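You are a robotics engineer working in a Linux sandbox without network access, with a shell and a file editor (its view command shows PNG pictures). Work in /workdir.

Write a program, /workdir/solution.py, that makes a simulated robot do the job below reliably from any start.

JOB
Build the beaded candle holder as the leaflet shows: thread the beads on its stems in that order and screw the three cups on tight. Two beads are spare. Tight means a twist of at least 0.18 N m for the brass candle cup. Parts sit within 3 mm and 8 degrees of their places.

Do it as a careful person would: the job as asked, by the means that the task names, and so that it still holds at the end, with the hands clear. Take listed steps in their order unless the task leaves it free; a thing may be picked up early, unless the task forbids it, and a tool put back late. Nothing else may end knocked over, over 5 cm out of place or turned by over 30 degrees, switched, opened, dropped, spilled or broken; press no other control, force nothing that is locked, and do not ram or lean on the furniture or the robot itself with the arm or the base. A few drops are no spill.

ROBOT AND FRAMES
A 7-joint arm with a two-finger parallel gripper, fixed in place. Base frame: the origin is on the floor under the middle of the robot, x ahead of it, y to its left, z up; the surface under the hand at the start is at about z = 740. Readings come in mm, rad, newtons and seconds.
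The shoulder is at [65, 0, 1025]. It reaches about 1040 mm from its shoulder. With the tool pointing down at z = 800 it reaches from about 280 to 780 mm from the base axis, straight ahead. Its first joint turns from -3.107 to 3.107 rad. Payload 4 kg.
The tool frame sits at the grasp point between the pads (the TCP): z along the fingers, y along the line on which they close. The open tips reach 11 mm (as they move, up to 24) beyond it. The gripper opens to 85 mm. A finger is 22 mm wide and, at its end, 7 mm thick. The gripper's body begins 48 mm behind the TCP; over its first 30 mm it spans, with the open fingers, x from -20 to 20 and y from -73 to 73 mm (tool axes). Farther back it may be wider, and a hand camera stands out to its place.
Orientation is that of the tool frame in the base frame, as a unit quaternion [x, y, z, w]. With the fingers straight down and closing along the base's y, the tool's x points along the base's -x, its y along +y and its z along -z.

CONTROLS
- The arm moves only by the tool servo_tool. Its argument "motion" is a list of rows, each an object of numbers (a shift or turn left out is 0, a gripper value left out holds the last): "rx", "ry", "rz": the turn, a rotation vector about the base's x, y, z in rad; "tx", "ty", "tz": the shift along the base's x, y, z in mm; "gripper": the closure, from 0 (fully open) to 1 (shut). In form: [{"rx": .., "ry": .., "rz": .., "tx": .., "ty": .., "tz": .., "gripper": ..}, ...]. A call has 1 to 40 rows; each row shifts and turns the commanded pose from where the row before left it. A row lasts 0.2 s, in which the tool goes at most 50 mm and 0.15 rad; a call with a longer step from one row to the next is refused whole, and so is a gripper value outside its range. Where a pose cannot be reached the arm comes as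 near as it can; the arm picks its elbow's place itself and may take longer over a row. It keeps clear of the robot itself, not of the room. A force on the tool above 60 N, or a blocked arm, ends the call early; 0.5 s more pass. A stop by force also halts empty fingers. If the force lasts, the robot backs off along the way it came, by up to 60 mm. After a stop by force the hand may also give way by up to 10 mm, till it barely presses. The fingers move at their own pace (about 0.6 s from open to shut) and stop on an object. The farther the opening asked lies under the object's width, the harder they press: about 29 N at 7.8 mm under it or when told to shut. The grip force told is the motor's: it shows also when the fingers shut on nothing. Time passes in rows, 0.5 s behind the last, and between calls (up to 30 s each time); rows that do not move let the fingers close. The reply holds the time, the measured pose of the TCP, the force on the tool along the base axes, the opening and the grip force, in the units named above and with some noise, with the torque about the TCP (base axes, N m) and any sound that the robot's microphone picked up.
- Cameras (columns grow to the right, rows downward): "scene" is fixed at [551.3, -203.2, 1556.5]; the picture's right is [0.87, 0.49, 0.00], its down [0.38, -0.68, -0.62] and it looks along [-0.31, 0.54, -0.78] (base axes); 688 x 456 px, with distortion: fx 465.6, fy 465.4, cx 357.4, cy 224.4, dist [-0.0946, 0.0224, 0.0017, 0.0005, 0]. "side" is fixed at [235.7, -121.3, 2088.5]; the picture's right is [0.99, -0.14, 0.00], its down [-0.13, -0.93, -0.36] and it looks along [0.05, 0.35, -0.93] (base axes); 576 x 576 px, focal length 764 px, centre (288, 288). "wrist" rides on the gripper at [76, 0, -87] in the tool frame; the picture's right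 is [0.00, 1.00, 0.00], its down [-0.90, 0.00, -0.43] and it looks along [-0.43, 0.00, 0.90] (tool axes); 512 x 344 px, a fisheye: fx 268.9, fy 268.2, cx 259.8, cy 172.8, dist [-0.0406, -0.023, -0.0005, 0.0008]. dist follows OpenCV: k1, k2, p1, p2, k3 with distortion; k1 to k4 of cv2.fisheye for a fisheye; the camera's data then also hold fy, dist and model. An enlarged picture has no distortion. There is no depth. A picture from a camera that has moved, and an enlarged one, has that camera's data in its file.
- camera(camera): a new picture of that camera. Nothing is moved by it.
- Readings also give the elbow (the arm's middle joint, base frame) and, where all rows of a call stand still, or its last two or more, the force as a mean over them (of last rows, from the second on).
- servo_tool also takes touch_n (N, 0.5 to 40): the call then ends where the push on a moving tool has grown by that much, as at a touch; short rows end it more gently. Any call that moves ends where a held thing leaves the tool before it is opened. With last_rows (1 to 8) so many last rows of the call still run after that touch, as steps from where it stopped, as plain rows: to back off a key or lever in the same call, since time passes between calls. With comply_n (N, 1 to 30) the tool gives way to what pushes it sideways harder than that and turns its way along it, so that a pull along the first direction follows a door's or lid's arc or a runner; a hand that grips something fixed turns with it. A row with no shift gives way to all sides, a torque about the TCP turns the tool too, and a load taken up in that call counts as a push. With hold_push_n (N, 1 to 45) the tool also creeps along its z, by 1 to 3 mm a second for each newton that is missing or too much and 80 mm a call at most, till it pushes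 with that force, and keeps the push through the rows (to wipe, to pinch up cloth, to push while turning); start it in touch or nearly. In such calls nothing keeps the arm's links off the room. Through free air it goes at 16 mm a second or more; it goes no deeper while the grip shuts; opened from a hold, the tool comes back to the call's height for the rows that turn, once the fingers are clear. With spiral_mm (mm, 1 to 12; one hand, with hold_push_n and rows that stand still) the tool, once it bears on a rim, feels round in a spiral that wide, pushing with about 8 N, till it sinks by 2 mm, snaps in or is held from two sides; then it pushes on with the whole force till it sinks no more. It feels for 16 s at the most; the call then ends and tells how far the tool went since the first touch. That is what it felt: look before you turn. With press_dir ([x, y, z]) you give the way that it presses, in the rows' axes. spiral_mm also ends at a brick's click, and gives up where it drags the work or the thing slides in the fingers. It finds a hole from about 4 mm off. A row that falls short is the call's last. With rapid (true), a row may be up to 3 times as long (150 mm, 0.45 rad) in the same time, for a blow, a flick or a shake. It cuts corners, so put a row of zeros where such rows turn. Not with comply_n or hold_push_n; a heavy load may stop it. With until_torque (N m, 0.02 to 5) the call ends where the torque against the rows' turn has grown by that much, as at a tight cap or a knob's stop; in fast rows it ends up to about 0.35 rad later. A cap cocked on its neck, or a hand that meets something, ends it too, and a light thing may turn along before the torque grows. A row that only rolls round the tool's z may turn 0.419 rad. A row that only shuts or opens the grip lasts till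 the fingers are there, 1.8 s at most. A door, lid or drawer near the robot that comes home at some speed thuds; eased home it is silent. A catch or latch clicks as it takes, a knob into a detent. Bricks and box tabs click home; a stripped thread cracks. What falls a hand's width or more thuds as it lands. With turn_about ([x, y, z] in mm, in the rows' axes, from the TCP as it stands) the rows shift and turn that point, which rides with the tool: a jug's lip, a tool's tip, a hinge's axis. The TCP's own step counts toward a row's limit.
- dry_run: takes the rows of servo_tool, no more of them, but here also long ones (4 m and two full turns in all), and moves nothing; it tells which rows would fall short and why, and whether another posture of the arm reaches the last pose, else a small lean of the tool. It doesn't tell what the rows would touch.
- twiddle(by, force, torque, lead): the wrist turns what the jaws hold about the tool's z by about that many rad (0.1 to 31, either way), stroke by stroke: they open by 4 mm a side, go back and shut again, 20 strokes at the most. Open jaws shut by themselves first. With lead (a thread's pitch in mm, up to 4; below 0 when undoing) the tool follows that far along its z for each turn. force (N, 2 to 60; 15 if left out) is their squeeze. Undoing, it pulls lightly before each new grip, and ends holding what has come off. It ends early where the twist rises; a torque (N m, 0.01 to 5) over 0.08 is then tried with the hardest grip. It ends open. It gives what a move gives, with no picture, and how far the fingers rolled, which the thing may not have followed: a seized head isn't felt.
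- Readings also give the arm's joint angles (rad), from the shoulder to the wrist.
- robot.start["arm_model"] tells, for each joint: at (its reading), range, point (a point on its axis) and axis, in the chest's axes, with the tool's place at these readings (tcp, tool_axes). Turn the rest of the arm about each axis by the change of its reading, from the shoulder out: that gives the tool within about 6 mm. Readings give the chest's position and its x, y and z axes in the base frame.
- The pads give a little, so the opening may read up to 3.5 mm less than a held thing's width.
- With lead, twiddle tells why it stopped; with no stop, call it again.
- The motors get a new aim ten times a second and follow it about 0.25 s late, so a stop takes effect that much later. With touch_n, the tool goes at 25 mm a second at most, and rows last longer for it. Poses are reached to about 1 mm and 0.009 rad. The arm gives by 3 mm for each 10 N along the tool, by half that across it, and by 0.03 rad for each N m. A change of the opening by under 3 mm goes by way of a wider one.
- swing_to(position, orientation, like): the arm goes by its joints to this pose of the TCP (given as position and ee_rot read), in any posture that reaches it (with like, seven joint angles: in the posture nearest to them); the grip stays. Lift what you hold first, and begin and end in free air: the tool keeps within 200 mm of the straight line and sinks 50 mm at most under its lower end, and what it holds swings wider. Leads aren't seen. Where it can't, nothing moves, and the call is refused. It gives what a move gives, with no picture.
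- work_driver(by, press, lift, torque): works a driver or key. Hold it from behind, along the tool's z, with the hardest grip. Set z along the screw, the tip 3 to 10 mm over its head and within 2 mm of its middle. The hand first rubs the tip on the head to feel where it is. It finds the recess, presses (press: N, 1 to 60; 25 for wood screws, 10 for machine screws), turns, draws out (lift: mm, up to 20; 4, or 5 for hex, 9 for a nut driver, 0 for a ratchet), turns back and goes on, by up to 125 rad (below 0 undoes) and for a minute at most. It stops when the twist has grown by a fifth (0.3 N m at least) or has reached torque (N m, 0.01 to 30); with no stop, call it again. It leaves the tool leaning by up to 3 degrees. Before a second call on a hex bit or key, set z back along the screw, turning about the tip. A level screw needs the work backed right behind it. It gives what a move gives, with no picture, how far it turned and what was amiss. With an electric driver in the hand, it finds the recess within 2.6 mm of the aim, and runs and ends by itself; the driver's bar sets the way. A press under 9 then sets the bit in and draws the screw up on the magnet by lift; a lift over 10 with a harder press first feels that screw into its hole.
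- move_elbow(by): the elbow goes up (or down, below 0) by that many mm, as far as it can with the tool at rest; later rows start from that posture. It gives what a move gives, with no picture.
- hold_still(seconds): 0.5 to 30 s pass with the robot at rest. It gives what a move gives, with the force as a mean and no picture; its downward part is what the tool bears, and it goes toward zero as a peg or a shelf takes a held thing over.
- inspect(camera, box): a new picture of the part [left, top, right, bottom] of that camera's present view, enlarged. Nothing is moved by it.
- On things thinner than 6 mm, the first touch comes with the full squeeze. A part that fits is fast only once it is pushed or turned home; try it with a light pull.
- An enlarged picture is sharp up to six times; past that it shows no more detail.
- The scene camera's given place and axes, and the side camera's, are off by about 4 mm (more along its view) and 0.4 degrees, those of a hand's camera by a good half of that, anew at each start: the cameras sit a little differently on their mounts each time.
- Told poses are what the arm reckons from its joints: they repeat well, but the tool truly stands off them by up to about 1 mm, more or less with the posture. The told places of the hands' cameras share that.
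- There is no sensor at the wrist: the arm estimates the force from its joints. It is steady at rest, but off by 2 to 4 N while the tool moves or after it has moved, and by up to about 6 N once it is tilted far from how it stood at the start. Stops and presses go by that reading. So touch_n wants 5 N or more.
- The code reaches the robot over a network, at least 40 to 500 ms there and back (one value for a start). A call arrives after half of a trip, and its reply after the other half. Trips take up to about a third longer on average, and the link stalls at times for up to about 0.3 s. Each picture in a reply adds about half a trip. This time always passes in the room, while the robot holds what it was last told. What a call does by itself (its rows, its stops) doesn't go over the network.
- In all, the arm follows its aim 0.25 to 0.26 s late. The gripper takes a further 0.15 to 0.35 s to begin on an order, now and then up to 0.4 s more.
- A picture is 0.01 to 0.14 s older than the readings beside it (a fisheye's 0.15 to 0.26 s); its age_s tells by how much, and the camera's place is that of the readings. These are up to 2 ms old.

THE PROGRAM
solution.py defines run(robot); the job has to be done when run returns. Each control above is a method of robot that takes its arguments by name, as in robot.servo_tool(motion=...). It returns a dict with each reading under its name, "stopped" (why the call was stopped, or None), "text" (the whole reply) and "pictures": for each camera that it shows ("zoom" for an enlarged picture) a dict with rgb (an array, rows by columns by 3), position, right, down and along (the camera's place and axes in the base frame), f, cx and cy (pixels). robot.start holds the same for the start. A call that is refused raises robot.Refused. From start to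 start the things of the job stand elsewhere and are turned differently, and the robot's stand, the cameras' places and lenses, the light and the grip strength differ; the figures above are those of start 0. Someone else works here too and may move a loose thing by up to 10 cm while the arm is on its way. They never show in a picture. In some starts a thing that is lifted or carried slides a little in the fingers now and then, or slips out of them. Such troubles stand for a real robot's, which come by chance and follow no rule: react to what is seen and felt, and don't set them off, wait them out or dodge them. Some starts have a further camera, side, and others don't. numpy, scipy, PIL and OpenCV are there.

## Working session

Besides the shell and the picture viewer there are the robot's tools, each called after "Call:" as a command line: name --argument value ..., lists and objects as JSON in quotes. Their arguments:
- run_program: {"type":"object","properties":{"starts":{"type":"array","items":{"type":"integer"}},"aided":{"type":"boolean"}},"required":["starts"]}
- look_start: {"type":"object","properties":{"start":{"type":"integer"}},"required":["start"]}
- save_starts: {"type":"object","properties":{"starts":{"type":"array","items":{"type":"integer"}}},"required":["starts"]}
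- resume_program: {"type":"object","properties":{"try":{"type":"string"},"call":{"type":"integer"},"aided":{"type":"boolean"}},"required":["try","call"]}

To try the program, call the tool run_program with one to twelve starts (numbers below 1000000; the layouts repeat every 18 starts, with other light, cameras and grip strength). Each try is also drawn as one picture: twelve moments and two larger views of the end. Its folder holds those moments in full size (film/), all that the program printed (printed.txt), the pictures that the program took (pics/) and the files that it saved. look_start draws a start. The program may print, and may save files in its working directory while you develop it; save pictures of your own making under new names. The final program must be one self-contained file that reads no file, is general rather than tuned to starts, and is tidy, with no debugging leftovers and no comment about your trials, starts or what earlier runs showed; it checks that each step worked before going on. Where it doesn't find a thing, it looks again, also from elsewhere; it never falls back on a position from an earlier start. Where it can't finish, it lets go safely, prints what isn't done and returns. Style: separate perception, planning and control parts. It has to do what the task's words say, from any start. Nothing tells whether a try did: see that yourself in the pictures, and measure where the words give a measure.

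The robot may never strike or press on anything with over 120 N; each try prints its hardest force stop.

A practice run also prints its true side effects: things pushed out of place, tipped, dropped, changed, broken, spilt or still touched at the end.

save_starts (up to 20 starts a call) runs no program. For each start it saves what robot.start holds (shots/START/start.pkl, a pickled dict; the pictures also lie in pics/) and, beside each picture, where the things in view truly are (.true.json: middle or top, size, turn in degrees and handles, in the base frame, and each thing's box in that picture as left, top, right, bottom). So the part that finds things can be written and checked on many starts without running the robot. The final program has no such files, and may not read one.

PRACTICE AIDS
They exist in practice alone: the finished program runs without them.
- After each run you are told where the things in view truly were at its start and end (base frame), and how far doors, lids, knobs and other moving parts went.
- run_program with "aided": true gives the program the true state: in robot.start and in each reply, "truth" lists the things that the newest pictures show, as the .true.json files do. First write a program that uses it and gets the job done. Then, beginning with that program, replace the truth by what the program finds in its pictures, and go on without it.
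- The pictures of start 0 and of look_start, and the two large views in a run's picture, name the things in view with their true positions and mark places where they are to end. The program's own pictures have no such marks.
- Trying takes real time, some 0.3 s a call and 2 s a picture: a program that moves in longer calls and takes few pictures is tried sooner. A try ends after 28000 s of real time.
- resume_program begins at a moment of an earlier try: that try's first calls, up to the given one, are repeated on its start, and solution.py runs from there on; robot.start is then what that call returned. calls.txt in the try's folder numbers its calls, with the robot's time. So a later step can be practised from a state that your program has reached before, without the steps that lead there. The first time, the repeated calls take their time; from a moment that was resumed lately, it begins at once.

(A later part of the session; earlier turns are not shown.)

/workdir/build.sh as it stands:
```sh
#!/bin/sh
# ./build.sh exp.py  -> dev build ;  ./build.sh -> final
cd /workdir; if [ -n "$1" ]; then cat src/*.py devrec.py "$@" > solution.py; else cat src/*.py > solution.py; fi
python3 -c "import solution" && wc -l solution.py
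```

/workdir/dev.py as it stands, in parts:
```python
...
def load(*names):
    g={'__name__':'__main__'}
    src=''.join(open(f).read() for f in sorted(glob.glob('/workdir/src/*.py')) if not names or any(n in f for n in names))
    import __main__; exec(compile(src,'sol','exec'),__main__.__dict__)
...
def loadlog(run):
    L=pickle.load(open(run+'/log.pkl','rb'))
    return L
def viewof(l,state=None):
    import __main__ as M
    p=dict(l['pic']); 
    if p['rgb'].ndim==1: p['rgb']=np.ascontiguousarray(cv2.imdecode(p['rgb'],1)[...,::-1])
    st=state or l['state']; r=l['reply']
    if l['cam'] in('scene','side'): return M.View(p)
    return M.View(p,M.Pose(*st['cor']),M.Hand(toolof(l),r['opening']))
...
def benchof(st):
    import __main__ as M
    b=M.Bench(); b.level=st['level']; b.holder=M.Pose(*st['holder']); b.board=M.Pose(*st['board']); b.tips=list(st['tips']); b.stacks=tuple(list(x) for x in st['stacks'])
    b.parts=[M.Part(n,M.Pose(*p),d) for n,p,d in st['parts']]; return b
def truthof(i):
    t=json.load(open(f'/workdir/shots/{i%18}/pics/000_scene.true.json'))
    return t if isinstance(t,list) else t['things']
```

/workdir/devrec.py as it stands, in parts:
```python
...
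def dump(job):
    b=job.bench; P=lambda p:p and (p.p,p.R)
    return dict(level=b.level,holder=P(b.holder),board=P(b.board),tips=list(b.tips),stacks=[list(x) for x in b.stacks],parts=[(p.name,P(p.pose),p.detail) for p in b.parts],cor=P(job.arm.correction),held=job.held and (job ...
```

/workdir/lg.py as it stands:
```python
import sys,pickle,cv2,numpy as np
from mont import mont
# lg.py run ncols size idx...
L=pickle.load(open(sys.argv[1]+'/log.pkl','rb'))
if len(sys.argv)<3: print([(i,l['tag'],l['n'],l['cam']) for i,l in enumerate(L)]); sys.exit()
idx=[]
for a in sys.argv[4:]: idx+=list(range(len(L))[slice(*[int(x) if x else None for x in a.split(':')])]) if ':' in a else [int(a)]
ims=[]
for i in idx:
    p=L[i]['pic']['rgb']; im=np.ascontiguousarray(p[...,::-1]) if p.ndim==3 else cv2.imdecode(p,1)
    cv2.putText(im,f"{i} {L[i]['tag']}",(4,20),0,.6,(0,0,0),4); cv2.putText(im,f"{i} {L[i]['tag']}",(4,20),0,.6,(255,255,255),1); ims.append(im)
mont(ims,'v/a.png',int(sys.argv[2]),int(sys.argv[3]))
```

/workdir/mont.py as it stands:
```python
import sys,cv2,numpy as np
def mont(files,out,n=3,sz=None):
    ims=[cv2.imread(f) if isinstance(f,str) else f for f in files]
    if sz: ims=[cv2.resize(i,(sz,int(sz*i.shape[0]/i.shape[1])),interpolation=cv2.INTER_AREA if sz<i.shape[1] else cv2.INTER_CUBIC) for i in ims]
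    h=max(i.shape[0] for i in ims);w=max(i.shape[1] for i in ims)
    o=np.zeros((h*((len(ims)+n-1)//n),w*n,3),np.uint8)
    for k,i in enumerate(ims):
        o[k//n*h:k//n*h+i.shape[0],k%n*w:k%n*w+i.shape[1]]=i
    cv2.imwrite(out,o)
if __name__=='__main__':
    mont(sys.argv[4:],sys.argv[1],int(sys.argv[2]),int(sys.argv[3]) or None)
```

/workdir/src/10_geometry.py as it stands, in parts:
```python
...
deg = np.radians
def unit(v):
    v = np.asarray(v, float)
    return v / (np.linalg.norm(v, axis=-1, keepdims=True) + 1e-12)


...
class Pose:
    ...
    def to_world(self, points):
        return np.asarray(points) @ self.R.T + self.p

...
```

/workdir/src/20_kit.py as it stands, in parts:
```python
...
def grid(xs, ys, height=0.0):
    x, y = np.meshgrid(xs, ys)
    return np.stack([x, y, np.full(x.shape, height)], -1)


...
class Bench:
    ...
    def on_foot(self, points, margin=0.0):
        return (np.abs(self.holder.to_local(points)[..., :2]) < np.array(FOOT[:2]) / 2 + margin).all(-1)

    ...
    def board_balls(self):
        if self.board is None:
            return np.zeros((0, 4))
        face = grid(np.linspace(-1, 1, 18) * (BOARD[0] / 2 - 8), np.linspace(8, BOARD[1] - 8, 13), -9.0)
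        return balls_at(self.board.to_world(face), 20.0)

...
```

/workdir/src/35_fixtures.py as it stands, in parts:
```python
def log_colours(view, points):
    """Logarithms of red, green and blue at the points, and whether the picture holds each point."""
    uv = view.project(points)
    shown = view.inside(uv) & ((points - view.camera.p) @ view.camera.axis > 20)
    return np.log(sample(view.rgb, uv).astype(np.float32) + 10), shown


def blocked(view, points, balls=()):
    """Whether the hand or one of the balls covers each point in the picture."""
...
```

```bash
cd /workdir
for d in runs/021_*; do echo == $d; grep -v '^tip .* .* \[\|^survey' $d/log.txt | cut -c1-170; grep '^tip' $d/log.txt | awk '{printf "%.2f ",$NF}'; echo; done; python3 lg.py runs/021_start27 4 400 0:
```

```text
== runs/021_start27
holder 0.6604766845703125 0.7110028862953186 [370.21 508.16 757.  ] 0.6605034098678157
Traceback (most recent call last):
  File "solution.py", line 1215, in run
    j.find_holder(); j.measure_stems(); j.survey()
                     ~~~~~~~~~~~~~~~^^
  File "solution.py", line 1162, in measure_stems
    self.travel(pose)
    ~~~~~~~~~~~^^^^^^
  File "solution.py", line 1127, in travel
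    arm.go(*path, opening=opening, rest=1)
    ~~~~~~^^^^^^^^^^^^^^^^^^^^^^^^^^^^^^^^
  File "solution.py", line 1063, in go
    raise Trouble(stopped)
<run_path>.Trouble: the arm fell short
0.74 0.58 0.55 0.41 0.34 
== runs/021_start28
holder 0.648680567741394 0.7285813689231873 [371.41 506.92 757.  ] 0.6965814111576217
cal [-3.15 -0.17  1.86] [-0.   -0.07  0.1 ] [368.36 509.46 900.  ]
tip 0 [ 0.2  -0.09 -0.  ] 0.6733892709177216 84.79520402768638
tip 2 [-0.27 -0.16 -0.  ] 0.7064944673553996 84.92310221929681
grip 26.2 time 60.6
grip 25.2 time 62.6 [0.607, 0.552, 0.414, 1.374, -0.284, 1.005, 0.209]
0.72 0.54 0.78 0.80 0.42 0.77 0.77 84.80 84.92 
== runs/021_start29
holder 0.5050068497657776 0.8124203085899353 [368.05 436.26 757.  ] 0.6338705773422604
holder 0.4671865701675415 0.5107318162918091 [662.05 409.26 757.  ] 0.4458258908947939
cal [-1.    1.84 -0.69] [-0.05 -0.03  0.04] [367.1  438.88 900.  ]
tip 0 [ 0.2 -0.1 -0. ] 0.6716953443393991 84.78648351896284
tip 2 [-0.28 -0.22 -0.  ] 0.7357071754327112 84.95687946984866
grip 26.9 time 59.8
grip 26.2 time 61.8 [0.576, 0.511, 0.515, 1.461, -0.33, 0.984, 0.262]
0.71 0.61 0.77 0.85 0.62 0.69 84.79 84.96 
== runs/021_start30
holder 0.48461389541625977 0.8306635618209839 [370.63 437.86 757.  ] 0.6747752201178631
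cal [-3.    1.9   6.21] [-0.02 -0.04 -0.05] [367.29 438.55 899.95]
tip 0 [-0.07 -0.05  0.  ] 0.7283421702810102 85.0104921657529
tip 2 [ 0.26  0.36 -0.  ] 0.6308865550748864 84.93321424350947
grip 33.0 time 71.5
grip 33.0 time 73.7 [0.529, 0.508, 0.429, 1.449, -0.269, 0.977, 0.206]
0.62 0.64 0.62 0.65 0.57 0.68 85.01 84.93 
== runs/021_start31
holder 0.6132680177688599 0.8018611073493958 [402.13 471.67 757.  ] 0.6554403047903892
holder 0.5599055886268616 0.0 [225.13 246.67 757.  ] 0.2923963423447983
cal [ 0.05 -1.19  0.26] [ 0.02  0.02 -0.07] [402.82 473.5  900.  ]
tip 0 [-0.08  0.02  0.  ] 0.6329656786017146 85.07279781511946
tip 2 [-0.05 -0.47 -0.  ] 0.6984943651815035 85.2985811389599
grip 16.6 time 52.4
grip 15.7 time 54.2 [0.572, 0.613, 0.503, 1.288, -0.353, 1.058, 0.246]
0.65 0.75 0.75 0.75 0.55 0.71 85.07 85.30 
== runs/021_start32
holder 0.5247452259063721 0.7058248519897461 [297.44 506.81 757.  ] 0.7195759752326493
cal [ 0.23  0.67 -0.12] [-0.02  0.    0.01] [296.53 508.63 900.  ]
tip 0 [0.7  0.21 0.  ] 0.6281980431947869 84.6598875381209
tip 2 [-0.04 -0.09 -0.  ] 0.732167403700453 85.03535933219167
grip 27.9 time 54.9
grip 28.4 time 56.8 [0.754, 0.41, 0.508, 1.618, -0.284, 0.916, 0.251]
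0.69 0.56 0.49 0.84 0.78 0.75 84.66 85.04 
== runs/021_start33
holder 0.48445242643356323 0.6791259050369263 [370.41 436.21 757.  ] 0.6993063133443277
cal [-0.64 -0.39  2.91] [ 0.02 -0.02 -0.03] [368.52 438.65 899.97]
tip 0 [ 0.42 -0.77  0.  ] 0.633093463636594 84.15751277054615
tip 2 [ 0.03 -0.08 -0.  ] 0.6912603463796061 85.07460453792048
grip 31.6 time 50.3
grip 31.5 time 52.1 [0.583, 0.524, 0.529, 1.443, -0.34, 0.995, 0.26]
0.71 0.67 0.62 0.71 0.58 0.72 84.16 85.07 
== runs/021_start34
holder 0.4775742292404175 0.7411282658576965 [367.94 435.79 757.  ] 0.6862363404693259
cal [-0.84 -0.19 -4.36] [-0.02 -0.03  0.07] [367.74 438.41 900.04]
tip 0 [0.29 0.3  0.  ] 0.6408000172168622 85.0047561398668
tip 2 [-0.12 -0.04 -0.  ] 0.7687762520440188 84.94063743581715
grip 20.8 time 57.6
grip 20.5 time 59.7 [0.581, 0.511, 0.525, 1.464, -0.339, 0.981, 0.264]
0.68 0.68 0.51 0.83 0.65 0.76 85.00 84.94 
== runs/021_start35
holder 0.7855823040008545 0.0 [328.18 471.78 757.  ] 0.5914431343959561
cal [ 0.02 -1.87 -3.93] [ 0.02 -0.04  0.14] [332.57 472.88 900.03]
tip 0 [0.36 0.1  0.  ] 0.6203873607345509 84.8174908070542
tip 2 [-0.55  0.32  0.  ] 0.6929902040891184 84.38634030633617
grip 23.3 time 59.6
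grip 23.8 time 61.5 [0.644, 0.454, 0.482, 1.546, -0.286, 0.937, 0.237]
0.77 0.61 0.52 0.78 0.78 0.79 84.82 84.39 
```

View /workdir/v/a.png

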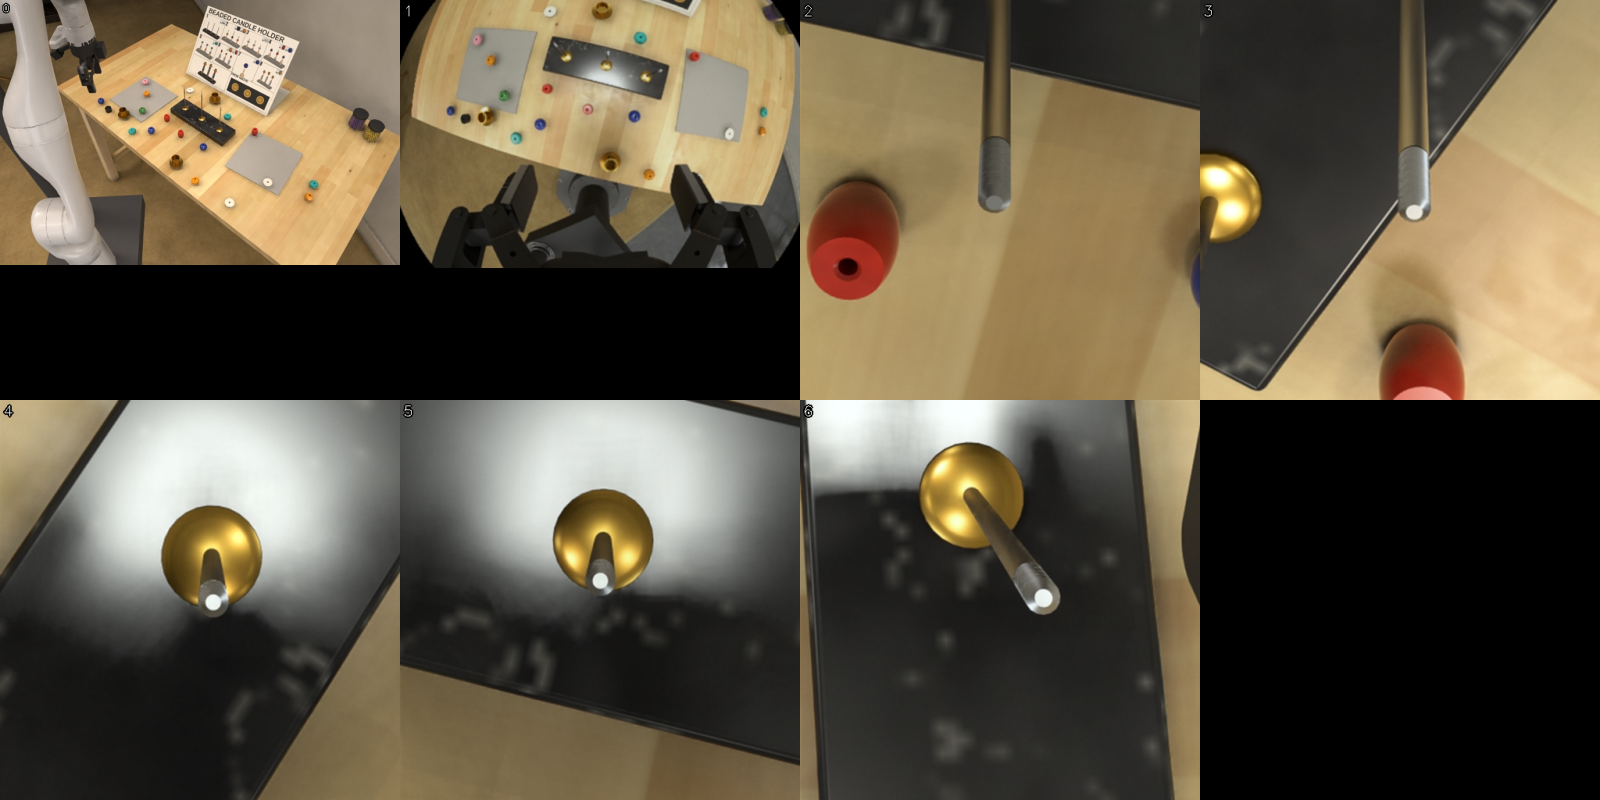

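```bash
cd /workdir && cat runs/021_start27/calls.txt | cut -c1-260; python3 - <<'E'
from dev import *; load()
for run in ['runs/021_start27','runs/021_start28']:
  L=loadlog(run)
  for l in L: r=l['reply']; print(l['n'],l['cam'],r['position'],r['joint angles'],r['elbow'])
s=pickle.load(open('shots/9/start.pkl','rb')); print(s['arm_model'])
E
grep -h "^tip" runs/021_start27/log.txt runs/021_start28/log.txt
```

```text
1 0.1 s camera
2 5.8 s swing_to
3 6.8 s servo_tool
4 6.9 s camera
5 9.8 s servo_tool
6 9.9 s inspect
7 13.1 s servo_tool
8 13.2 s inspect
9 15.5 s servo_tool
10 16.6 s move_elbow
11 16.7 s inspect
12 19.9 s servo_tool
13 20.0 s inspect
14 23.2 s servo_tool
15 26.3 s move_elbow
16 26.4 s inspect
17 28.7 s servo_tool
1 scene [44.5, 458.1, 1012.8] [1.592, 0.384, -0.014, 1.487, 0.005, 1.271, 1.534] [62.0, 158.2, 1414.9]
4 wrist [303.6, 413.7, 1088.9] [0.92, 0.22, -0.148, 1.506, 0.044, 1.157, -0.033] [118.9, 69.1, 1436.0]
6 zoom [370.3, 508.7, 949.2] [0.965, 0.764, -0.119, 1.037, 0.08, 1.344, -0.047] [229.9, 235.9, 1329.0]
8 zoom [368.8, 509.5, 949.6] [1.093, 0.757, 0.154, 1.047, -0.112, 1.344, -1.155] [198.0, 254.0, 1330.1]
11 zoom [368.9, 508.7, 949.6] [1.511, 0.731, 0.349, 1.314, 0.424, 1.087, -1.648] [82.0, 282.1, 1336.9]
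13 zoom [369.0, 509.1, 949.7] [0.78, 0.466, -0.337, 1.826, 0.555, 0.298, -0.501] [197.0, 127.0, 1402.2]
16 zoom [348.4, 500.1, 925.8] [0.499, 0.81, -0.473, 1.297, -0.286, 1.103, 1.555] [329.0, 140.0, 1317.0]
1 scene [282.9, 362.8, 1067.8] [0.96, 0.281, -0.075, 1.456, 0.019, 1.405, 2.105] [130.9, 92.0, 1429.2]
4 wrist [308.4, 410.4, 1090.1] [1.157, 0.213, 0.175, 1.508, -0.054, 1.166, 0.051] [101.2, 80.1, 1436.0]
6 zoom [371.5, 506.6, 949.4] [1.108, 0.761, 0.202, 1.044, -0.145, 1.354, 0.089] [195.0, 258.0, 1329.1]
9 zoom [370.5, 507.8, 949.8] [1.192, 0.77, 0.384, 1.052, -0.274, 1.365, -1.054] [174.1, 271.0, 1325.1]
12 zoom [368.7, 507.2, 949.6] [1.501, 0.724, 0.328, 1.323, 0.44, 1.087, -1.656] [85.1, 279.0, 1338.1]
14 zoom [366.9, 506.3, 949.4] [0.77, 0.461, -0.351, 1.838, 0.579, 0.295, -0.524] [197.1, 125.1, 1402.9]
17 zoom [368.9, 506.2, 949.6] [0.522, 0.75, -0.368, 1.306, -0.408, 1.08, 1.639] [310.1, 136.9, 1334.1]
19 zoom [369.5, 506.8, 949.6] [0.986, 0.761, -0.075, 1.04, 0.052, 1.346, 1.19] [224.1, 237.7, 1329.9]
21 zoom [370.2, 506.2, 949.6] [1.079, 0.953, 0.199, 0.672, -0.148, 1.733, 0.068] [227.1, 300.0, 1266.9]
23 zoom [307.1, 568.7, 939.6] [1.253, 0.838, 0.239, 0.927, -0.182, 1.398, -0.276] [163.2, 296.0, 1304.9]
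25 zoom [427.2, 448.7, 939.5] [1.009, 0.731, 0.26, 1.141, -0.182, 1.295, 0.023] [215.1, 236.0, 1337.1]
27 wrist [81.8, 711.9, 975.6] [1.567, 0.723, 0.058, 1.119, -0.052, 0.866, 0.03] [65.9, 278.9, 1340.1]
29 wrist [216.7, 613.5, 986.5] [1.382, 0.632, 0.122, 1.196, -0.093, 1.058, 0.058] [112.0, 243.0, 1364.0]
31 wrist [348.0, 476.4, 986.3] [1.168, 0.454, 0.218, 1.51, -0.138, 0.927, 0.113] [138.0, 168.0, 1402.0]
33 wrist [479.4, 343.2, 986.3] [0.897, 0.428, 0.314, 1.559, -0.18, 0.918, 0.147] [174.1, 134.0, 1407.2]
35 wrist [613.9, 212.1, 986.2] [0.607, 0.552, 0.414, 1.374, -0.286, 1.007, 0.209] [246.0, 121.8, 1382.0]
{'at': [-0.52918, 0.42883, -1.18054, 1.47219, 0.39567, 1.50273, 2.49617], 'range': [[-3.05433, 3.05433], [-2.19911, 2.19911], [-3.05433, 3.05433], [0.03491, 2.53073], [-3.05433, 3.05433], [-2.04204, 2.04204], [-3.05433, 3.05433]], 'point': [[60.0, 0.0, -128.4], [57.3, -4.6, 0.0], [129.6, -54.3, 191.3], [201.7, -93.7, 385.1], [364.4, 36.2, 373.4], [448.7, 99.9, 366.3], [448.7, 100.0, 198.8]], 'axis': [[0.0, 0.0, 1.0], [0.5048, 0.8632, 0.0], [-0.3589, 0.2099, -0.9095], [-0.534, 0.753, 0.3845], [-0.7972, -0.6, 0.0678], [-0.6013, 0.799, -0.0001], [-0.0002, 0.0, 1.0]], 'slides': [False, False, False, False, False, False, False], 'tcp': [448.7, 100.0, 56.8], 'tool_axes': [[-1.0, 0.0002, -0.0002], [0.0002, 1.0, 0.0], [0.0002, 0.0, -1.0]]}
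tip 0 0 [-1.27  0.91 -0.  ] 0.7402230770218989
tip -70 0 [-1.11  0.22 -0.  ] 0.5845650760104147
tip -70 35 [-0.79  0.39 -0.  ] 0.5526146700483369
tip 0 35 [ 3.49  2.94 -0.  ] 0.4140294974087079
tip 70 35 [ 0.23  6.84 -0.  ] 0.3396994084288819
tip 0 0 [-0.64  0.69  0.  ] 0.7192150360754831
tip -70 0 [-3.89 -0.69  0.  ] 0.541667089756409
tip -70 35 [-4.39 -0.7   0.  ] 0.7771297989635354
tip 0 35 [-0.19  0.1   0.  ] 0.8005852656137741
tip 70 35 [1.09 3.84 0.  ] 0.42151934598693963
tip 70 0 [-0.25  4.55  0.  ] 0.7708708780748366
tip 0 -12 [-0.46  0.36  0.  ] 0.7718171401055358
tip 0 [ 0.2  -0.09 -0.  ] 0.6733892709177216 84.79520402768638
tip 2 [-0.27 -0.16 -0.  ] 0.7064944673553996 84.92310221929681
```

```bash
cd /workdir && cat > exp.py <<'E'
def run(robot):
    sys.stdout=open('log.txt','w'); np.set_printoptions(precision=2,suppress=True,linewidth=200)
    def st(r): print(r['time'],r['position'],r['joint angles'],r['elbow'],r['stopped'],r['text'][:300] if r['stopped'] else '')
    st(robot.start); print(robot.start['text'])
    r=robot.move_elbow(by=30); st(r); print(r['text'])
    st(robot.hold_still(seconds=1)); st(robot.hold_still(seconds=1))
    sys.stdout.flush()
E
./build.sh exp.py
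```

```text
1217 solution.py
```

Call:
resume_program --try "runs/021_start27" --call 14

```text
start 27: the program ran to its end; ended at 28 s after 3 calls; force stops 0; side effects: none; picture: runs/022_start27/film.png
truly, at the start (base frame, mm): orange bicone bead middle [331.0, 250.0, 751.0], turned -38.0 degrees; white disc bead middle [329.0, 696.0, 745.0], turned -84.0 degrees; blue round bead middle [180.0, 476.0, 751.0], turned -135.0 degrees; teal wheel bead middle [109.0, 480.0, 748.0], turned 137.0 degrees; red barrel bead middle [236.0, 533.0, 754.0], turned 54.0 degrees; black drum bead middle [4.0, 601.0, 750.0], turned -160.0 degrees; white disc bead middle [561.0, 228.0, 750.0], turned 82.0 degrees; red barrel bead middle [288.0, 449.0, 754.0], turned 140.0 degrees; teal wheel bead middle [467.0, 530.0, 748.0], turned 74.0 degrees; orange bicone bead middle [151.0, 675.0, 756.0], turned -42.0 degrees; blue round bead middle [-33.0, 650.0, 751.0], turned -83.0 degrees; orange bicone bead middle [680.0, 166.0, 751.0], turned -165.0 degrees; white disc bead middle [432.0, 167.0, 745.0], turned -135.0 degrees; blue round bead middle [366.0, 386.0, 751.0], turned 76.0 degrees; teal wheel bead middle [710.0, 211.0, 748.0], turned -158.0 degrees; red barrel bead middle [555.0, 438.0, 759.0], turned -84.0 degrees
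truly, at the end (base frame, mm): orange bicone bead middle [331.0, 250.0, 751.0], turned -38.0 degrees; white disc bead middle [329.0, 696.0, 745.0], turned -84.0 degrees; blue round bead middle [180.0, 476.0, 751.0], turned -135.0 degrees; teal wheel bead middle [109.0, 480.0, 748.0], turned 137.0 degrees; red barrel bead middle [236.0, 533.0, 754.0], turned 54.0 degrees; black drum bead middle [4.0, 601.0, 750.0], turned -160.0 degrees; white disc bead middle [561.0, 228.0, 750.0], turned 82.0 degrees; red barrel bead middle [288.0, 449.0, 754.0], turned 140.0 degrees; teal wheel bead middle [467.0, 530.0, 748.0], turned 74.0 degrees; orange bicone bead middle [151.0, 675.0, 756.0], turned -42.0 degrees; blue round bead middle [-33.0, 650.0, 751.0], turned -83.0 degrees; orange bicone bead middle [680.0, 166.0, 751.0], turned -165.0 degrees; white disc bead middle [432.0, 167.0, 745.0], turned -135.0 degrees; blue round bead middle [366.0, 386.0, 751.0], turned 76.0 degrees; teal wheel bead middle [710.0, 211.0, 748.0], turned -158.0 degrees; red barrel bead middle [555.0, 438.0, 759.0], turned -84.0 degrees
```

```bash
cd /workdir && cat runs/022*/log.txt
```

```text
23.2 [368.5, 508.3, 949.9] [0.19, 1.093, -1.316, 1.285, 0.534, 1.108, 0.997] [426.3, 59.9, 1223.9] None 
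time: 23.2
position: [368.5, 508.3, 949.9]
ee_rot: [0.414, 0.859, 0.131, -0.272]
wrist_force: [1.9, -0.1, 0.1]
moment: [-0.04, 0.3, -0.02]
opening: 85.1
grasp_force: 0.2
joint angles: [0.19, 1.093, -1.316, 1.285, 0.534, 1.108, 0.997]
elbow: [426.3, 59.9, 1223.9]
joints allow a turn about the tool's z of: [4.887, -2.443]
chest position: [0.0, 0.0, 1024.8]
chest axes: [[1.0, 0.0, 0.0], [0.0, 1.0, 0.0], [0.0, 0.0, 1.0]]
24.4 [369.1, 509.2, 949.4] [0.218, 1.018, -1.168, 1.281, 0.37, 1.066, 1.105] [408.0, 67.9, 1250.9] None 
time: 24.4
position: [369.1, 509.2, 949.4]
ee_rot: [0.414, 0.859, 0.131, -0.271]
wrist_force: [1.9, -0.1, -0.3]
moment: [-0.02, 0.19, -0.02]
opening: 85.1
grasp_force: 0.0
joint angles: [0.218, 1.018, -1.168, 1.281, 0.37, 1.066, 1.105]
elbow: [408.0, 67.9, 1250.9]
chest position: [0.0, 0.0, 1024.8]
chest axes: [[1.0, 0.0, 0.0], [0.0, 1.0, 0.0], [0.0, 0.0, 1.0]]
26.0 [369.1, 509.1, 949.2] [0.218, 1.018, -1.169, 1.283, 0.37, 1.066, 1.103] [409.2, 68.1, 1250.9] None 
27.6 [369.1, 509.1, 949.2] [0.218, 1.018, -1.169, 1.283, 0.37, 1.066, 1.103] [409.2, 68.1, 1250.9] None 
```

```bash
cd /workdir && cat > exp.py <<'E'
def run(robot):
    sys.stdout=open('log.txt','w'); np.set_printoptions(precision=2,suppress=True,linewidth=200)
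    def st(r): print(r['time'],r['position'],r['joint angles'],r['elbow'],r['stopped'],r['text'][:300] if r['stopped'] else '')
    st(robot.start)
    for i in range(5): st(robot.move_elbow(by=30))
    st(robot.hold_still(seconds=1))
    st(robot.move_elbow(by=-110)); st(robot.hold_still(seconds=1))
    st(robot.move_elbow(by=113)); st(robot.hold_still(seconds=1)); st(robot.hold_still(seconds=1))
    sys.stdout.flush()
E
./build.sh exp.py
```

```text
1219 solution.py
```

Call:
resume_program --try "runs/021_start27" --call 14

```text
start 27: the program ran to its end; ended at 42 s after 11 calls; force stops 0; side effects: none; picture: runs/023_start27/film.png
truly, at the start (base frame, mm): orange bicone bead middle [331.0, 250.0, 751.0], turned -38.0 degrees; white disc bead middle [329.0, 696.0, 745.0], turned -84.0 degrees; blue round bead middle [180.0, 476.0, 751.0], turned -135.0 degrees; teal wheel bead middle [109.0, 480.0, 748.0], turned 137.0 degrees; red barrel bead middle [236.0, 533.0, 754.0], turned 54.0 degrees; black drum bead middle [4.0, 601.0, 750.0], turned -160.0 degrees; white disc bead middle [561.0, 228.0, 750.0], turned 82.0 degrees; red barrel bead middle [288.0, 449.0, 754.0], turned 140.0 degrees; teal wheel bead middle [467.0, 530.0, 748.0], turned 74.0 degrees; orange bicone bead middle [151.0, 675.0, 756.0], turned -42.0 degrees; blue round bead middle [-33.0, 650.0, 751.0], turned -83.0 degrees; orange bicone bead middle [680.0, 166.0, 751.0], turned -165.0 degrees; white disc bead middle [432.0, 167.0, 745.0], turned -135.0 degrees; blue round bead middle [366.0, 386.0, 751.0], turned 76.0 degrees; teal wheel bead middle [710.0, 211.0, 748.0], turned -158.0 degrees; red barrel bead middle [555.0, 438.0, 759.0], turned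 -84.0 degrees
truly, at the end (base frame, mm): orange bicone bead middle [331.0, 250.0, 751.0], turned -38.0 degrees; white disc bead middle [329.0, 696.0, 745.0], turned -84.0 degrees; blue round bead middle [180.0, 476.0, 751.0], turned -135.0 degrees; teal wheel bead middle [109.0, 480.0, 748.0], turned 137.0 degrees; red barrel bead middle [236.0, 533.0, 754.0], turned 54.0 degrees; black drum bead middle [4.0, 601.0, 750.0], turned -160.0 degrees; white disc bead middle [561.0, 228.0, 750.0], turned 82.0 degrees; red barrel bead middle [288.0, 449.0, 754.0], turned 140.0 degrees; teal wheel bead middle [467.0, 530.0, 748.0], turned 74.0 degrees; orange bicone bead middle [151.0, 675.0, 756.0], turned -42.0 degrees; blue round bead middle [-33.0, 650.0, 751.0], turned -83.0 degrees; orange bicone bead middle [680.0, 166.0, 751.0], turned -165.0 degrees; white disc bead middle [432.0, 167.0, 745.0], turned -135.0 degrees; blue round bead middle [366.0, 386.0, 751.0], turned 76.0 degrees; teal wheel bead middle [710.0, 211.0, 748.0], turned -158.0 degrees; red barrel bead middle [555.0, 438.0, 759.0], turned -84.0 degrees
```

```bash
cd /workdir && cat runs/023*/log.txt
```

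```text
23.2 [368.5, 508.3, 949.9] [0.19, 1.093, -1.316, 1.285, 0.534, 1.108, 0.997] [426.3, 59.9, 1223.9] None 
24.4 [369.1, 509.2, 949.4] [0.218, 1.018, -1.168, 1.281, 0.37, 1.066, 1.105] [408.0, 67.9, 1250.9] None 
25.8 [369.2, 509.1, 949.4] [0.269, 0.929, -0.974, 1.285, 0.157, 1.035, 1.25] [384.0, 81.1, 1281.1] None 
27.2 [369.1, 509.2, 949.5] [0.372, 0.829, -0.696, 1.29, -0.126, 1.035, 1.445] [349.1, 106.1, 1311.9] None 
28.9 [368.9, 508.9, 949.1] [0.606, 0.733, -0.215, 1.306, -0.525, 1.115, 1.717] [294.1, 155.1, 1338.1] None 
29.8 [369.1, 508.9, 948.9] [0.604, 0.735, -0.215, 1.304, -0.525, 1.114, 1.717] [294.1, 155.1, 1338.1] None 
31.4 [369.1, 508.9, 948.9] [0.604, 0.735, -0.215, 1.304, -0.525, 1.114, 1.717] [294.1, 155.1, 1338.1] None 
34.5 [369.2, 508.7, 949.3] [0.195, 1.091, -1.309, 1.274, 0.525, 1.117, 1.004] [425.0, 61.9, 1224.2] None 
36.1 [369.1, 508.7, 949.4] [0.195, 1.091, -1.307, 1.274, 0.524, 1.115, 1.005] [425.2, 62.1, 1224.9] None 
39.0 [369.2, 508.7, 949.6] [0.532, 0.756, -0.356, 1.293, -0.415, 1.091, 1.644] [309.9, 140.0, 1332.8] None 
40.6 [369.2, 508.7, 949.5] [0.531, 0.756, -0.358, 1.293, -0.414, 1.091, 1.642] [309.9, 140.0, 1332.8] None 
42.2 [369.2, 508.7, 949.6] [0.531, 0.756, -0.358, 1.293, -0.414, 1.091, 1.642] [309.9, 140.0, 1332.8] None 
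```

```bash
cd /workdir && cat > exp.py <<'E'
def run(robot):
    sys.stdout=open('log.txt','w'); np.set_printoptions(precision=2,suppress=True,linewidth=200)
    def st(r): print(r['time'],r['position'],r['joint angles'],r['elbow'],r['stopped'],r['text'][:300] if r['stopped'] else '')
    st(robot.start); print(robot.start['text'])
    st(robot.hold_still(seconds=1)); st(robot.hold_still(seconds=1)); st(robot.servo_tool(motion=[{'tz':0}]*3))
    sys.stdout.flush()
E
./build.sh exp.py; ls runs/021_start27 runs/021_start27/film
```

```text
1216 solution.py
runs/021_start27:
calls.txt
film
film.png
log.pkl
log.txt
pics
printed.txt
solution.py

runs/021_start27/film:
00_0s.png
01_0s.png
02_0s.png
03_6s.png
04_6s.png
05_13s.png
06_13s.png
07_20s.png
08_20s.png
09_26s.png
10_26s.png
11_29s.png
```

Call:
resume_program --try "runs/021_start27" --call 15

```text
start 27: the program ran to its end; ended at 31 s after 3 calls; force stops 0; side effects: none; picture: runs/024_start27/film.png
truly, at the start (base frame, mm): orange bicone bead middle [331.0, 250.0, 751.0], turned -38.0 degrees; white disc bead middle [329.0, 696.0, 745.0], turned -84.0 degrees; blue round bead middle [180.0, 476.0, 751.0], turned -135.0 degrees; teal wheel bead middle [109.0, 480.0, 748.0], turned 137.0 degrees; red barrel bead middle [236.0, 533.0, 754.0], turned 54.0 degrees; black drum bead middle [4.0, 601.0, 750.0], turned -160.0 degrees; white disc bead middle [561.0, 228.0, 750.0], turned 82.0 degrees; red barrel bead middle [288.0, 449.0, 754.0], turned 140.0 degrees; teal wheel bead middle [467.0, 530.0, 748.0], turned 74.0 degrees; orange bicone bead middle [151.0, 675.0, 756.0], turned -42.0 degrees; blue round bead middle [-33.0, 650.0, 751.0], turned -83.0 degrees; orange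 bicone bead middle [680.0, 166.0, 751.0], turned -165.0 degrees; white disc bead middle [432.0, 167.0, 745.0], turned -135.0 degrees; blue round bead middle [366.0, 386.0, 751.0], turned 76.0 degrees; teal wheel bead middle [710.0, 211.0, 748.0], turned -158.0 degrees; red barrel bead middle [555.0, 438.0, 759.0], turned -84.0 degrees
truly, at the end (base frame, mm): orange bicone bead middle [331.0, 250.0, 751.0], turned -38.0 degrees; white disc bead middle [329.0, 696.0, 745.0], turned -84.0 degrees; blue round bead middle [180.0, 476.0, 751.0], turned -135.0 degrees; teal wheel bead middle [109.0, 480.0, 748.0], turned 137.0 degrees; red barrel bead middle [236.0, 533.0, 754.0], turned 54.0 degrees; black drum bead middle [4.0, 601.0, 750.0], turned -160.0 degrees; white disc bead middle [561.0, 228.0, 750.0], turned 82.0 degrees; red barrel bead middle [288.0, 449.0, 754.0], turned 140.0 degrees; teal wheel bead middle [467.0, 530.0, 748.0], turned 74.0 degrees; orange bicone bead middle [151.0, 675.0, 756.0], turned -42.0 degrees; blue round bead middle [-33.0, 650.0, 751.0], turned -83.0 degrees; orange bicone bead middle [680.0, 166.0, 751.0], turned -165.0 degrees; white disc bead middle [432.0, 167.0, 745.0], turned -135.0 degrees; blue round bead middle [366.0, 386.0, 751.0], turned 76.0 degrees; teal wheel bead middle [710.0, 211.0, 748.0], turned -158.0 degrees; red barrel bead middle [555.0, 438.0, 759.0], turned -84.0 degrees
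```

```bash
cd /workdir && cat runs/024*/log.txt
```

```text
26.3 [348.5, 500.1, 925.8] [0.499, 0.81, -0.473, 1.297, -0.286, 1.103, 1.555] [329.3, 139.9, 1316.9] None 
time: 26.3
position: [348.5, 500.1, 925.8]
ee_rot: [0.408, 0.865, 0.087, -0.278]
wrist_force: [1.3, 1.0, -1.9]
moment: [-0.08, 0.43, 0.05]
opening: 85.1
grasp_force: 0.2
joint angles: [0.499, 0.81, -0.473, 1.297, -0.286, 1.103, 1.555]
elbow: [329.3, 139.9, 1316.9]
chest position: [0.0, 0.0, 1024.8]
chest axes: [[1.0, -0.0001, 0.0], [0.0001, 1.0, -0.0001], [0.0, 0.0001, 1.0]]
27.9 [369.2, 508.7, 949.3] [0.611, 0.735, -0.206, 1.299, -0.525, 1.124, 1.716] [294.0, 157.0, 1338.1] None 
29.5 [369.2, 508.7, 949.3] [0.611, 0.735, -0.206, 1.299, -0.525, 1.124, 1.716] [294.0, 157.0, 1338.1] None 
30.6 [369.2, 508.7, 949.3] [0.611, 0.735, -0.206, 1.299, -0.525, 1.124, 1.716] [294.0, 157.0, 1338.1] None 
```

```bash
cd /workdir
python3 - <<'E'
from dev import *; load(); from mont import mont
ims=[]
for run in ['runs/020_start21','runs/020_start22','runs/021_start34']:
  L=loadlog(run)
  for l in [l for l in L if l['cam']=='wrist'][1:][0:5:2]: ims.append(cv2.imdecode(l['pic']['rgb'],1))
mont(ims,'v/a.png',3,560)
E
cat mont.py
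```

```text
import sys,cv2,numpy as np
def mont(files,out,n=3,sz=None):
    ims=[cv2.imread(f) if isinstance(f,str) else f for f in files]
    if sz: ims=[cv2.resize(i,(sz,int(sz*i.shape[0]/i.shape[1])),interpolation=cv2.INTER_AREA if sz<i.shape[1] else cv2.INTER_CUBIC) for i in ims]
    h=max(i.shape[0] for i in ims);w=max(i.shape[1] for i in ims)
    o=np.zeros((h*((len(ims)+n-1)//n),w*n,3),np.uint8)
    for k,i in enumerate(ims):
        o[k//n*h:k//n*h+i.shape[0],k%n*w:k%n*w+i.shape[1]]=i
    cv2.imwrite(out,o)
if __name__=='__main__':
    mont(sys.argv[4:],sys.argv[1],int(sys.argv[2]),int(sys.argv[3]) or None)
```

View /workdir/v/a.png

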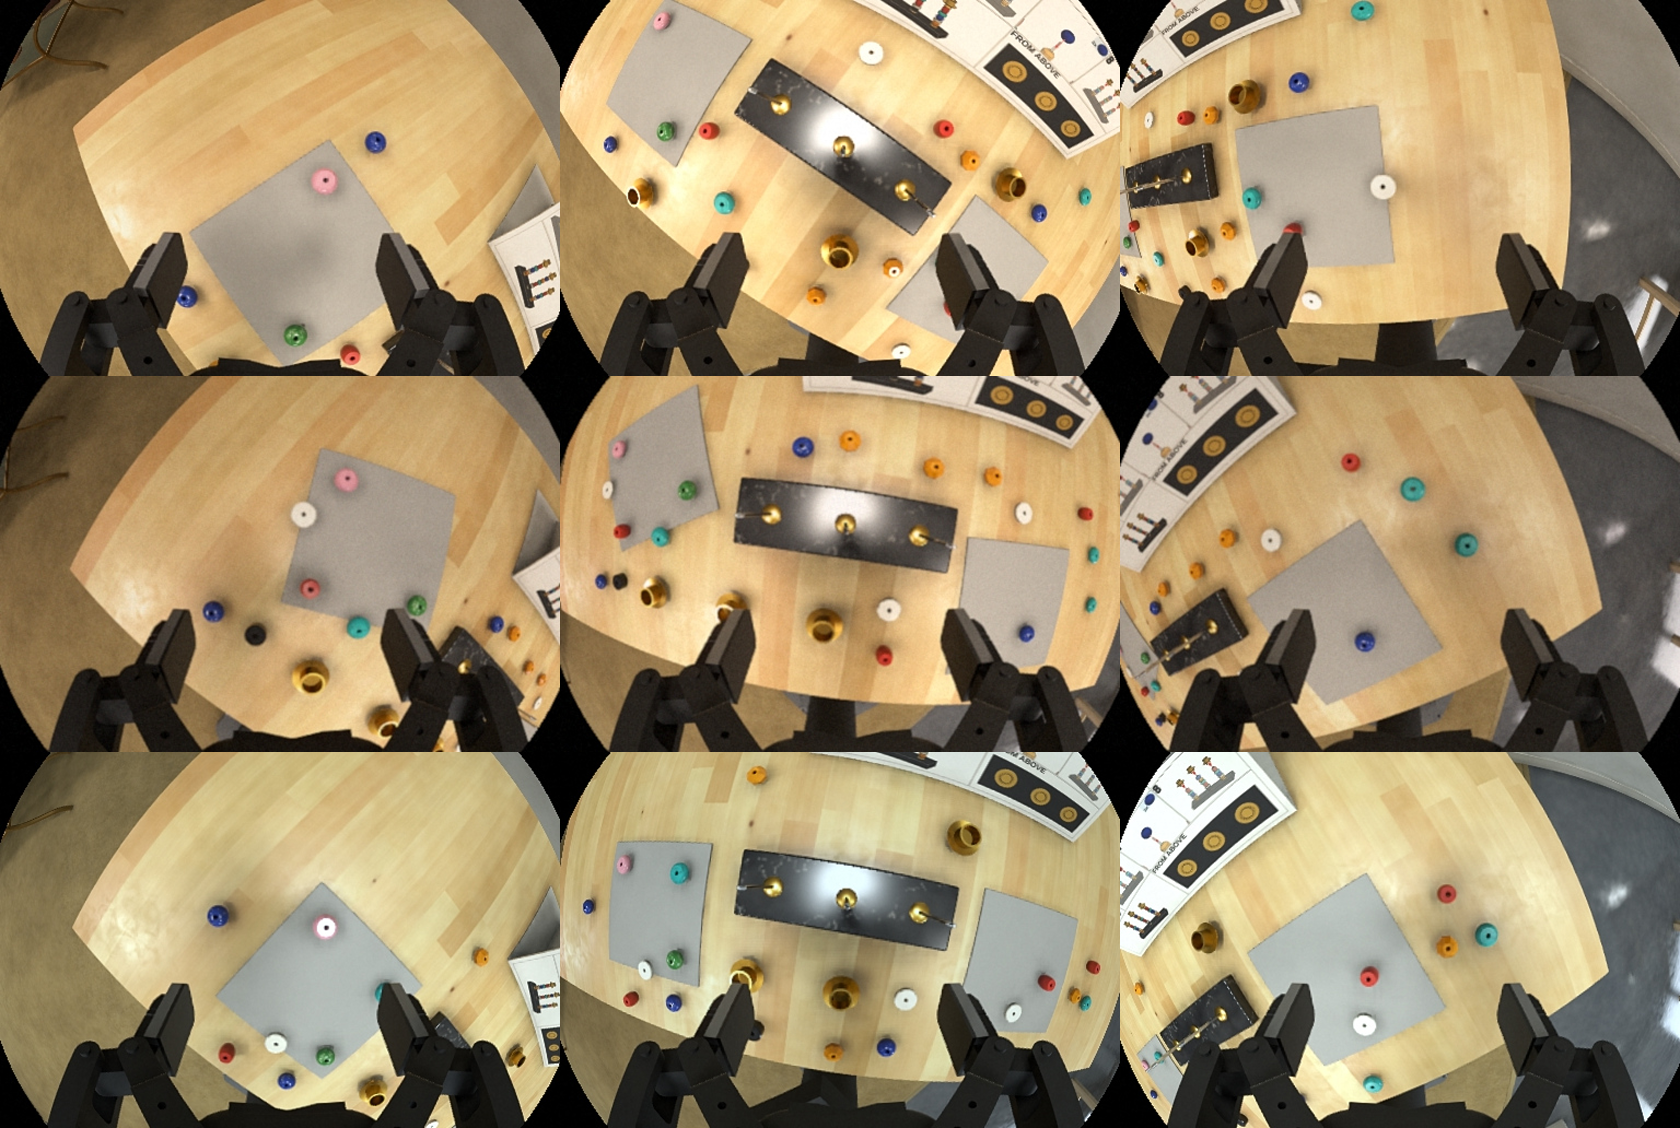

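```bash
cd /workdir && cat > t8.py <<'E'
from dev import *; load()
import matplotlib; matplotlib.use('Agg'); import matplotlib.pyplot as plt
E
python3 t8.py 2>&1 | tail -1
cat > t8.py <<'E'
from dev import *; load()
runs=sorted(glob.glob('runs/02[01]_*'))
data={}
def feats(c): return np.stack([c.mean(-1),c[...,0]-c[...,1],c[...,1]-c[...,2]],-1)
for run in runs:
    s=int(run.split('start')[1]); L=loadlog(run); T=truthof(s)
    W=[l for l in L if l['cam']=='wrist'][1:]
    for l in W:
        v=viewof(l); b=benchof(l['state'])
        g=b.holder.to_world(grid(np.arange(-480,481,4.),np.arange(-200,200,4.),10))
        c,sh=log_colours(v,g); sh&=~blocked(v,g,b.board_balls())&(unit(v.camera.p-g)[...,2]>np.cos(deg(55)))&~b.on_foot(g,10)
        f=feats(c)[sh]; warm=f[:,1]+f[:,2]; 
        sel=(warm>np.percentile(warm,40))&(f[:,0]>np.percentile(f[:,0],30)); wood=np.median(f[sel],0)
        data.setdefault('ref',[]).append(wood[None]); data.setdefault('bg',[]).append((f-wood)[::40])
        for t in T:
            n=t['name'].split()[0]; P=np.array(t['centre'],float)
            if unit(v.camera.p-P)[2]<np.cos(deg(52)): continue
            d=grid(np.arange(-10,11,2.),np.arange(-10,11,2.)).reshape(-1,3); r=np.linalg.norm(d,axis=1); d=P+d[(r<10.1)]
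            c,sh=log_colours(v,d)
            if not sh.all() or blocked(v,d,b.board_balls()).any(): continue
            data.setdefault(n,[]).append(feats(c)-wood)
pickle.dump(data,open('col.pkl','wb'))
for k,v in data.items():
    a=np.vstack(v); print(k,len(v),np.percentile(a,[5,25,50,75,95],axis=0).T.round(2).tolist())
im=np.full((700,1500,3),255,np.uint8)
col=dict(bg=(150,150,150),orange=(0,140,255),white=(255,0,255),blue=(255,0,0),teal=(160,160,0),red=(0,0,220),black=(0,0,0))
for k,c in col.items():
    a=np.vstack(data[k]); a=a[np.random.rand(len(a))<6000/len(a)]
    for x in a:
        cv2.circle(im,(int(380+x[1]*200),int(350-x[2]*200)),1,c,-1); cv2.circle(im,(int(1200+x[0]*200),int(350-(x[1]+x[2])*130)),1,c,-1)
for t in np.arange(-1.5,1.6,.5): cv2.putText(im,str(t),(int(370+t*200),690),0,.4,0); cv2.putText(im,str(t),(2,int(354-t*200)),0,.4,0); cv2.putText(im,str(t),(int(1190+t*200),690),0,.4,0); cv2.putText(im,str(t),(760,int(354-t*130)),0,.4,0)
cv2.imwrite('v/a.png',im)
E
python3 t8.py
```

```text
ModuleNotFoundError: No module named 'matplotlib'Traceback (most recent call last):
  File "/workdir/t8.py", line 9, in <module>
    v=viewof(l); b=benchof(l['state'])
                   ~~~~~~~^^^^^^^^^^^^
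  File "/workdir/dev.py", line 29, in benchof
    b=M.Bench(); b.level=st['level']; b.holder=M.Pose(*st['holder']); b.board=M.Pose(*st['board']); b.tips=list(st['tips']); b.stacks=tuple(list(x) for x in st['stacks'])
                                               ~~~~~~^^^^^^^^^^^^^^^
TypeError: __main__.Pose() argument after * must be an iterable, not NoneType
```

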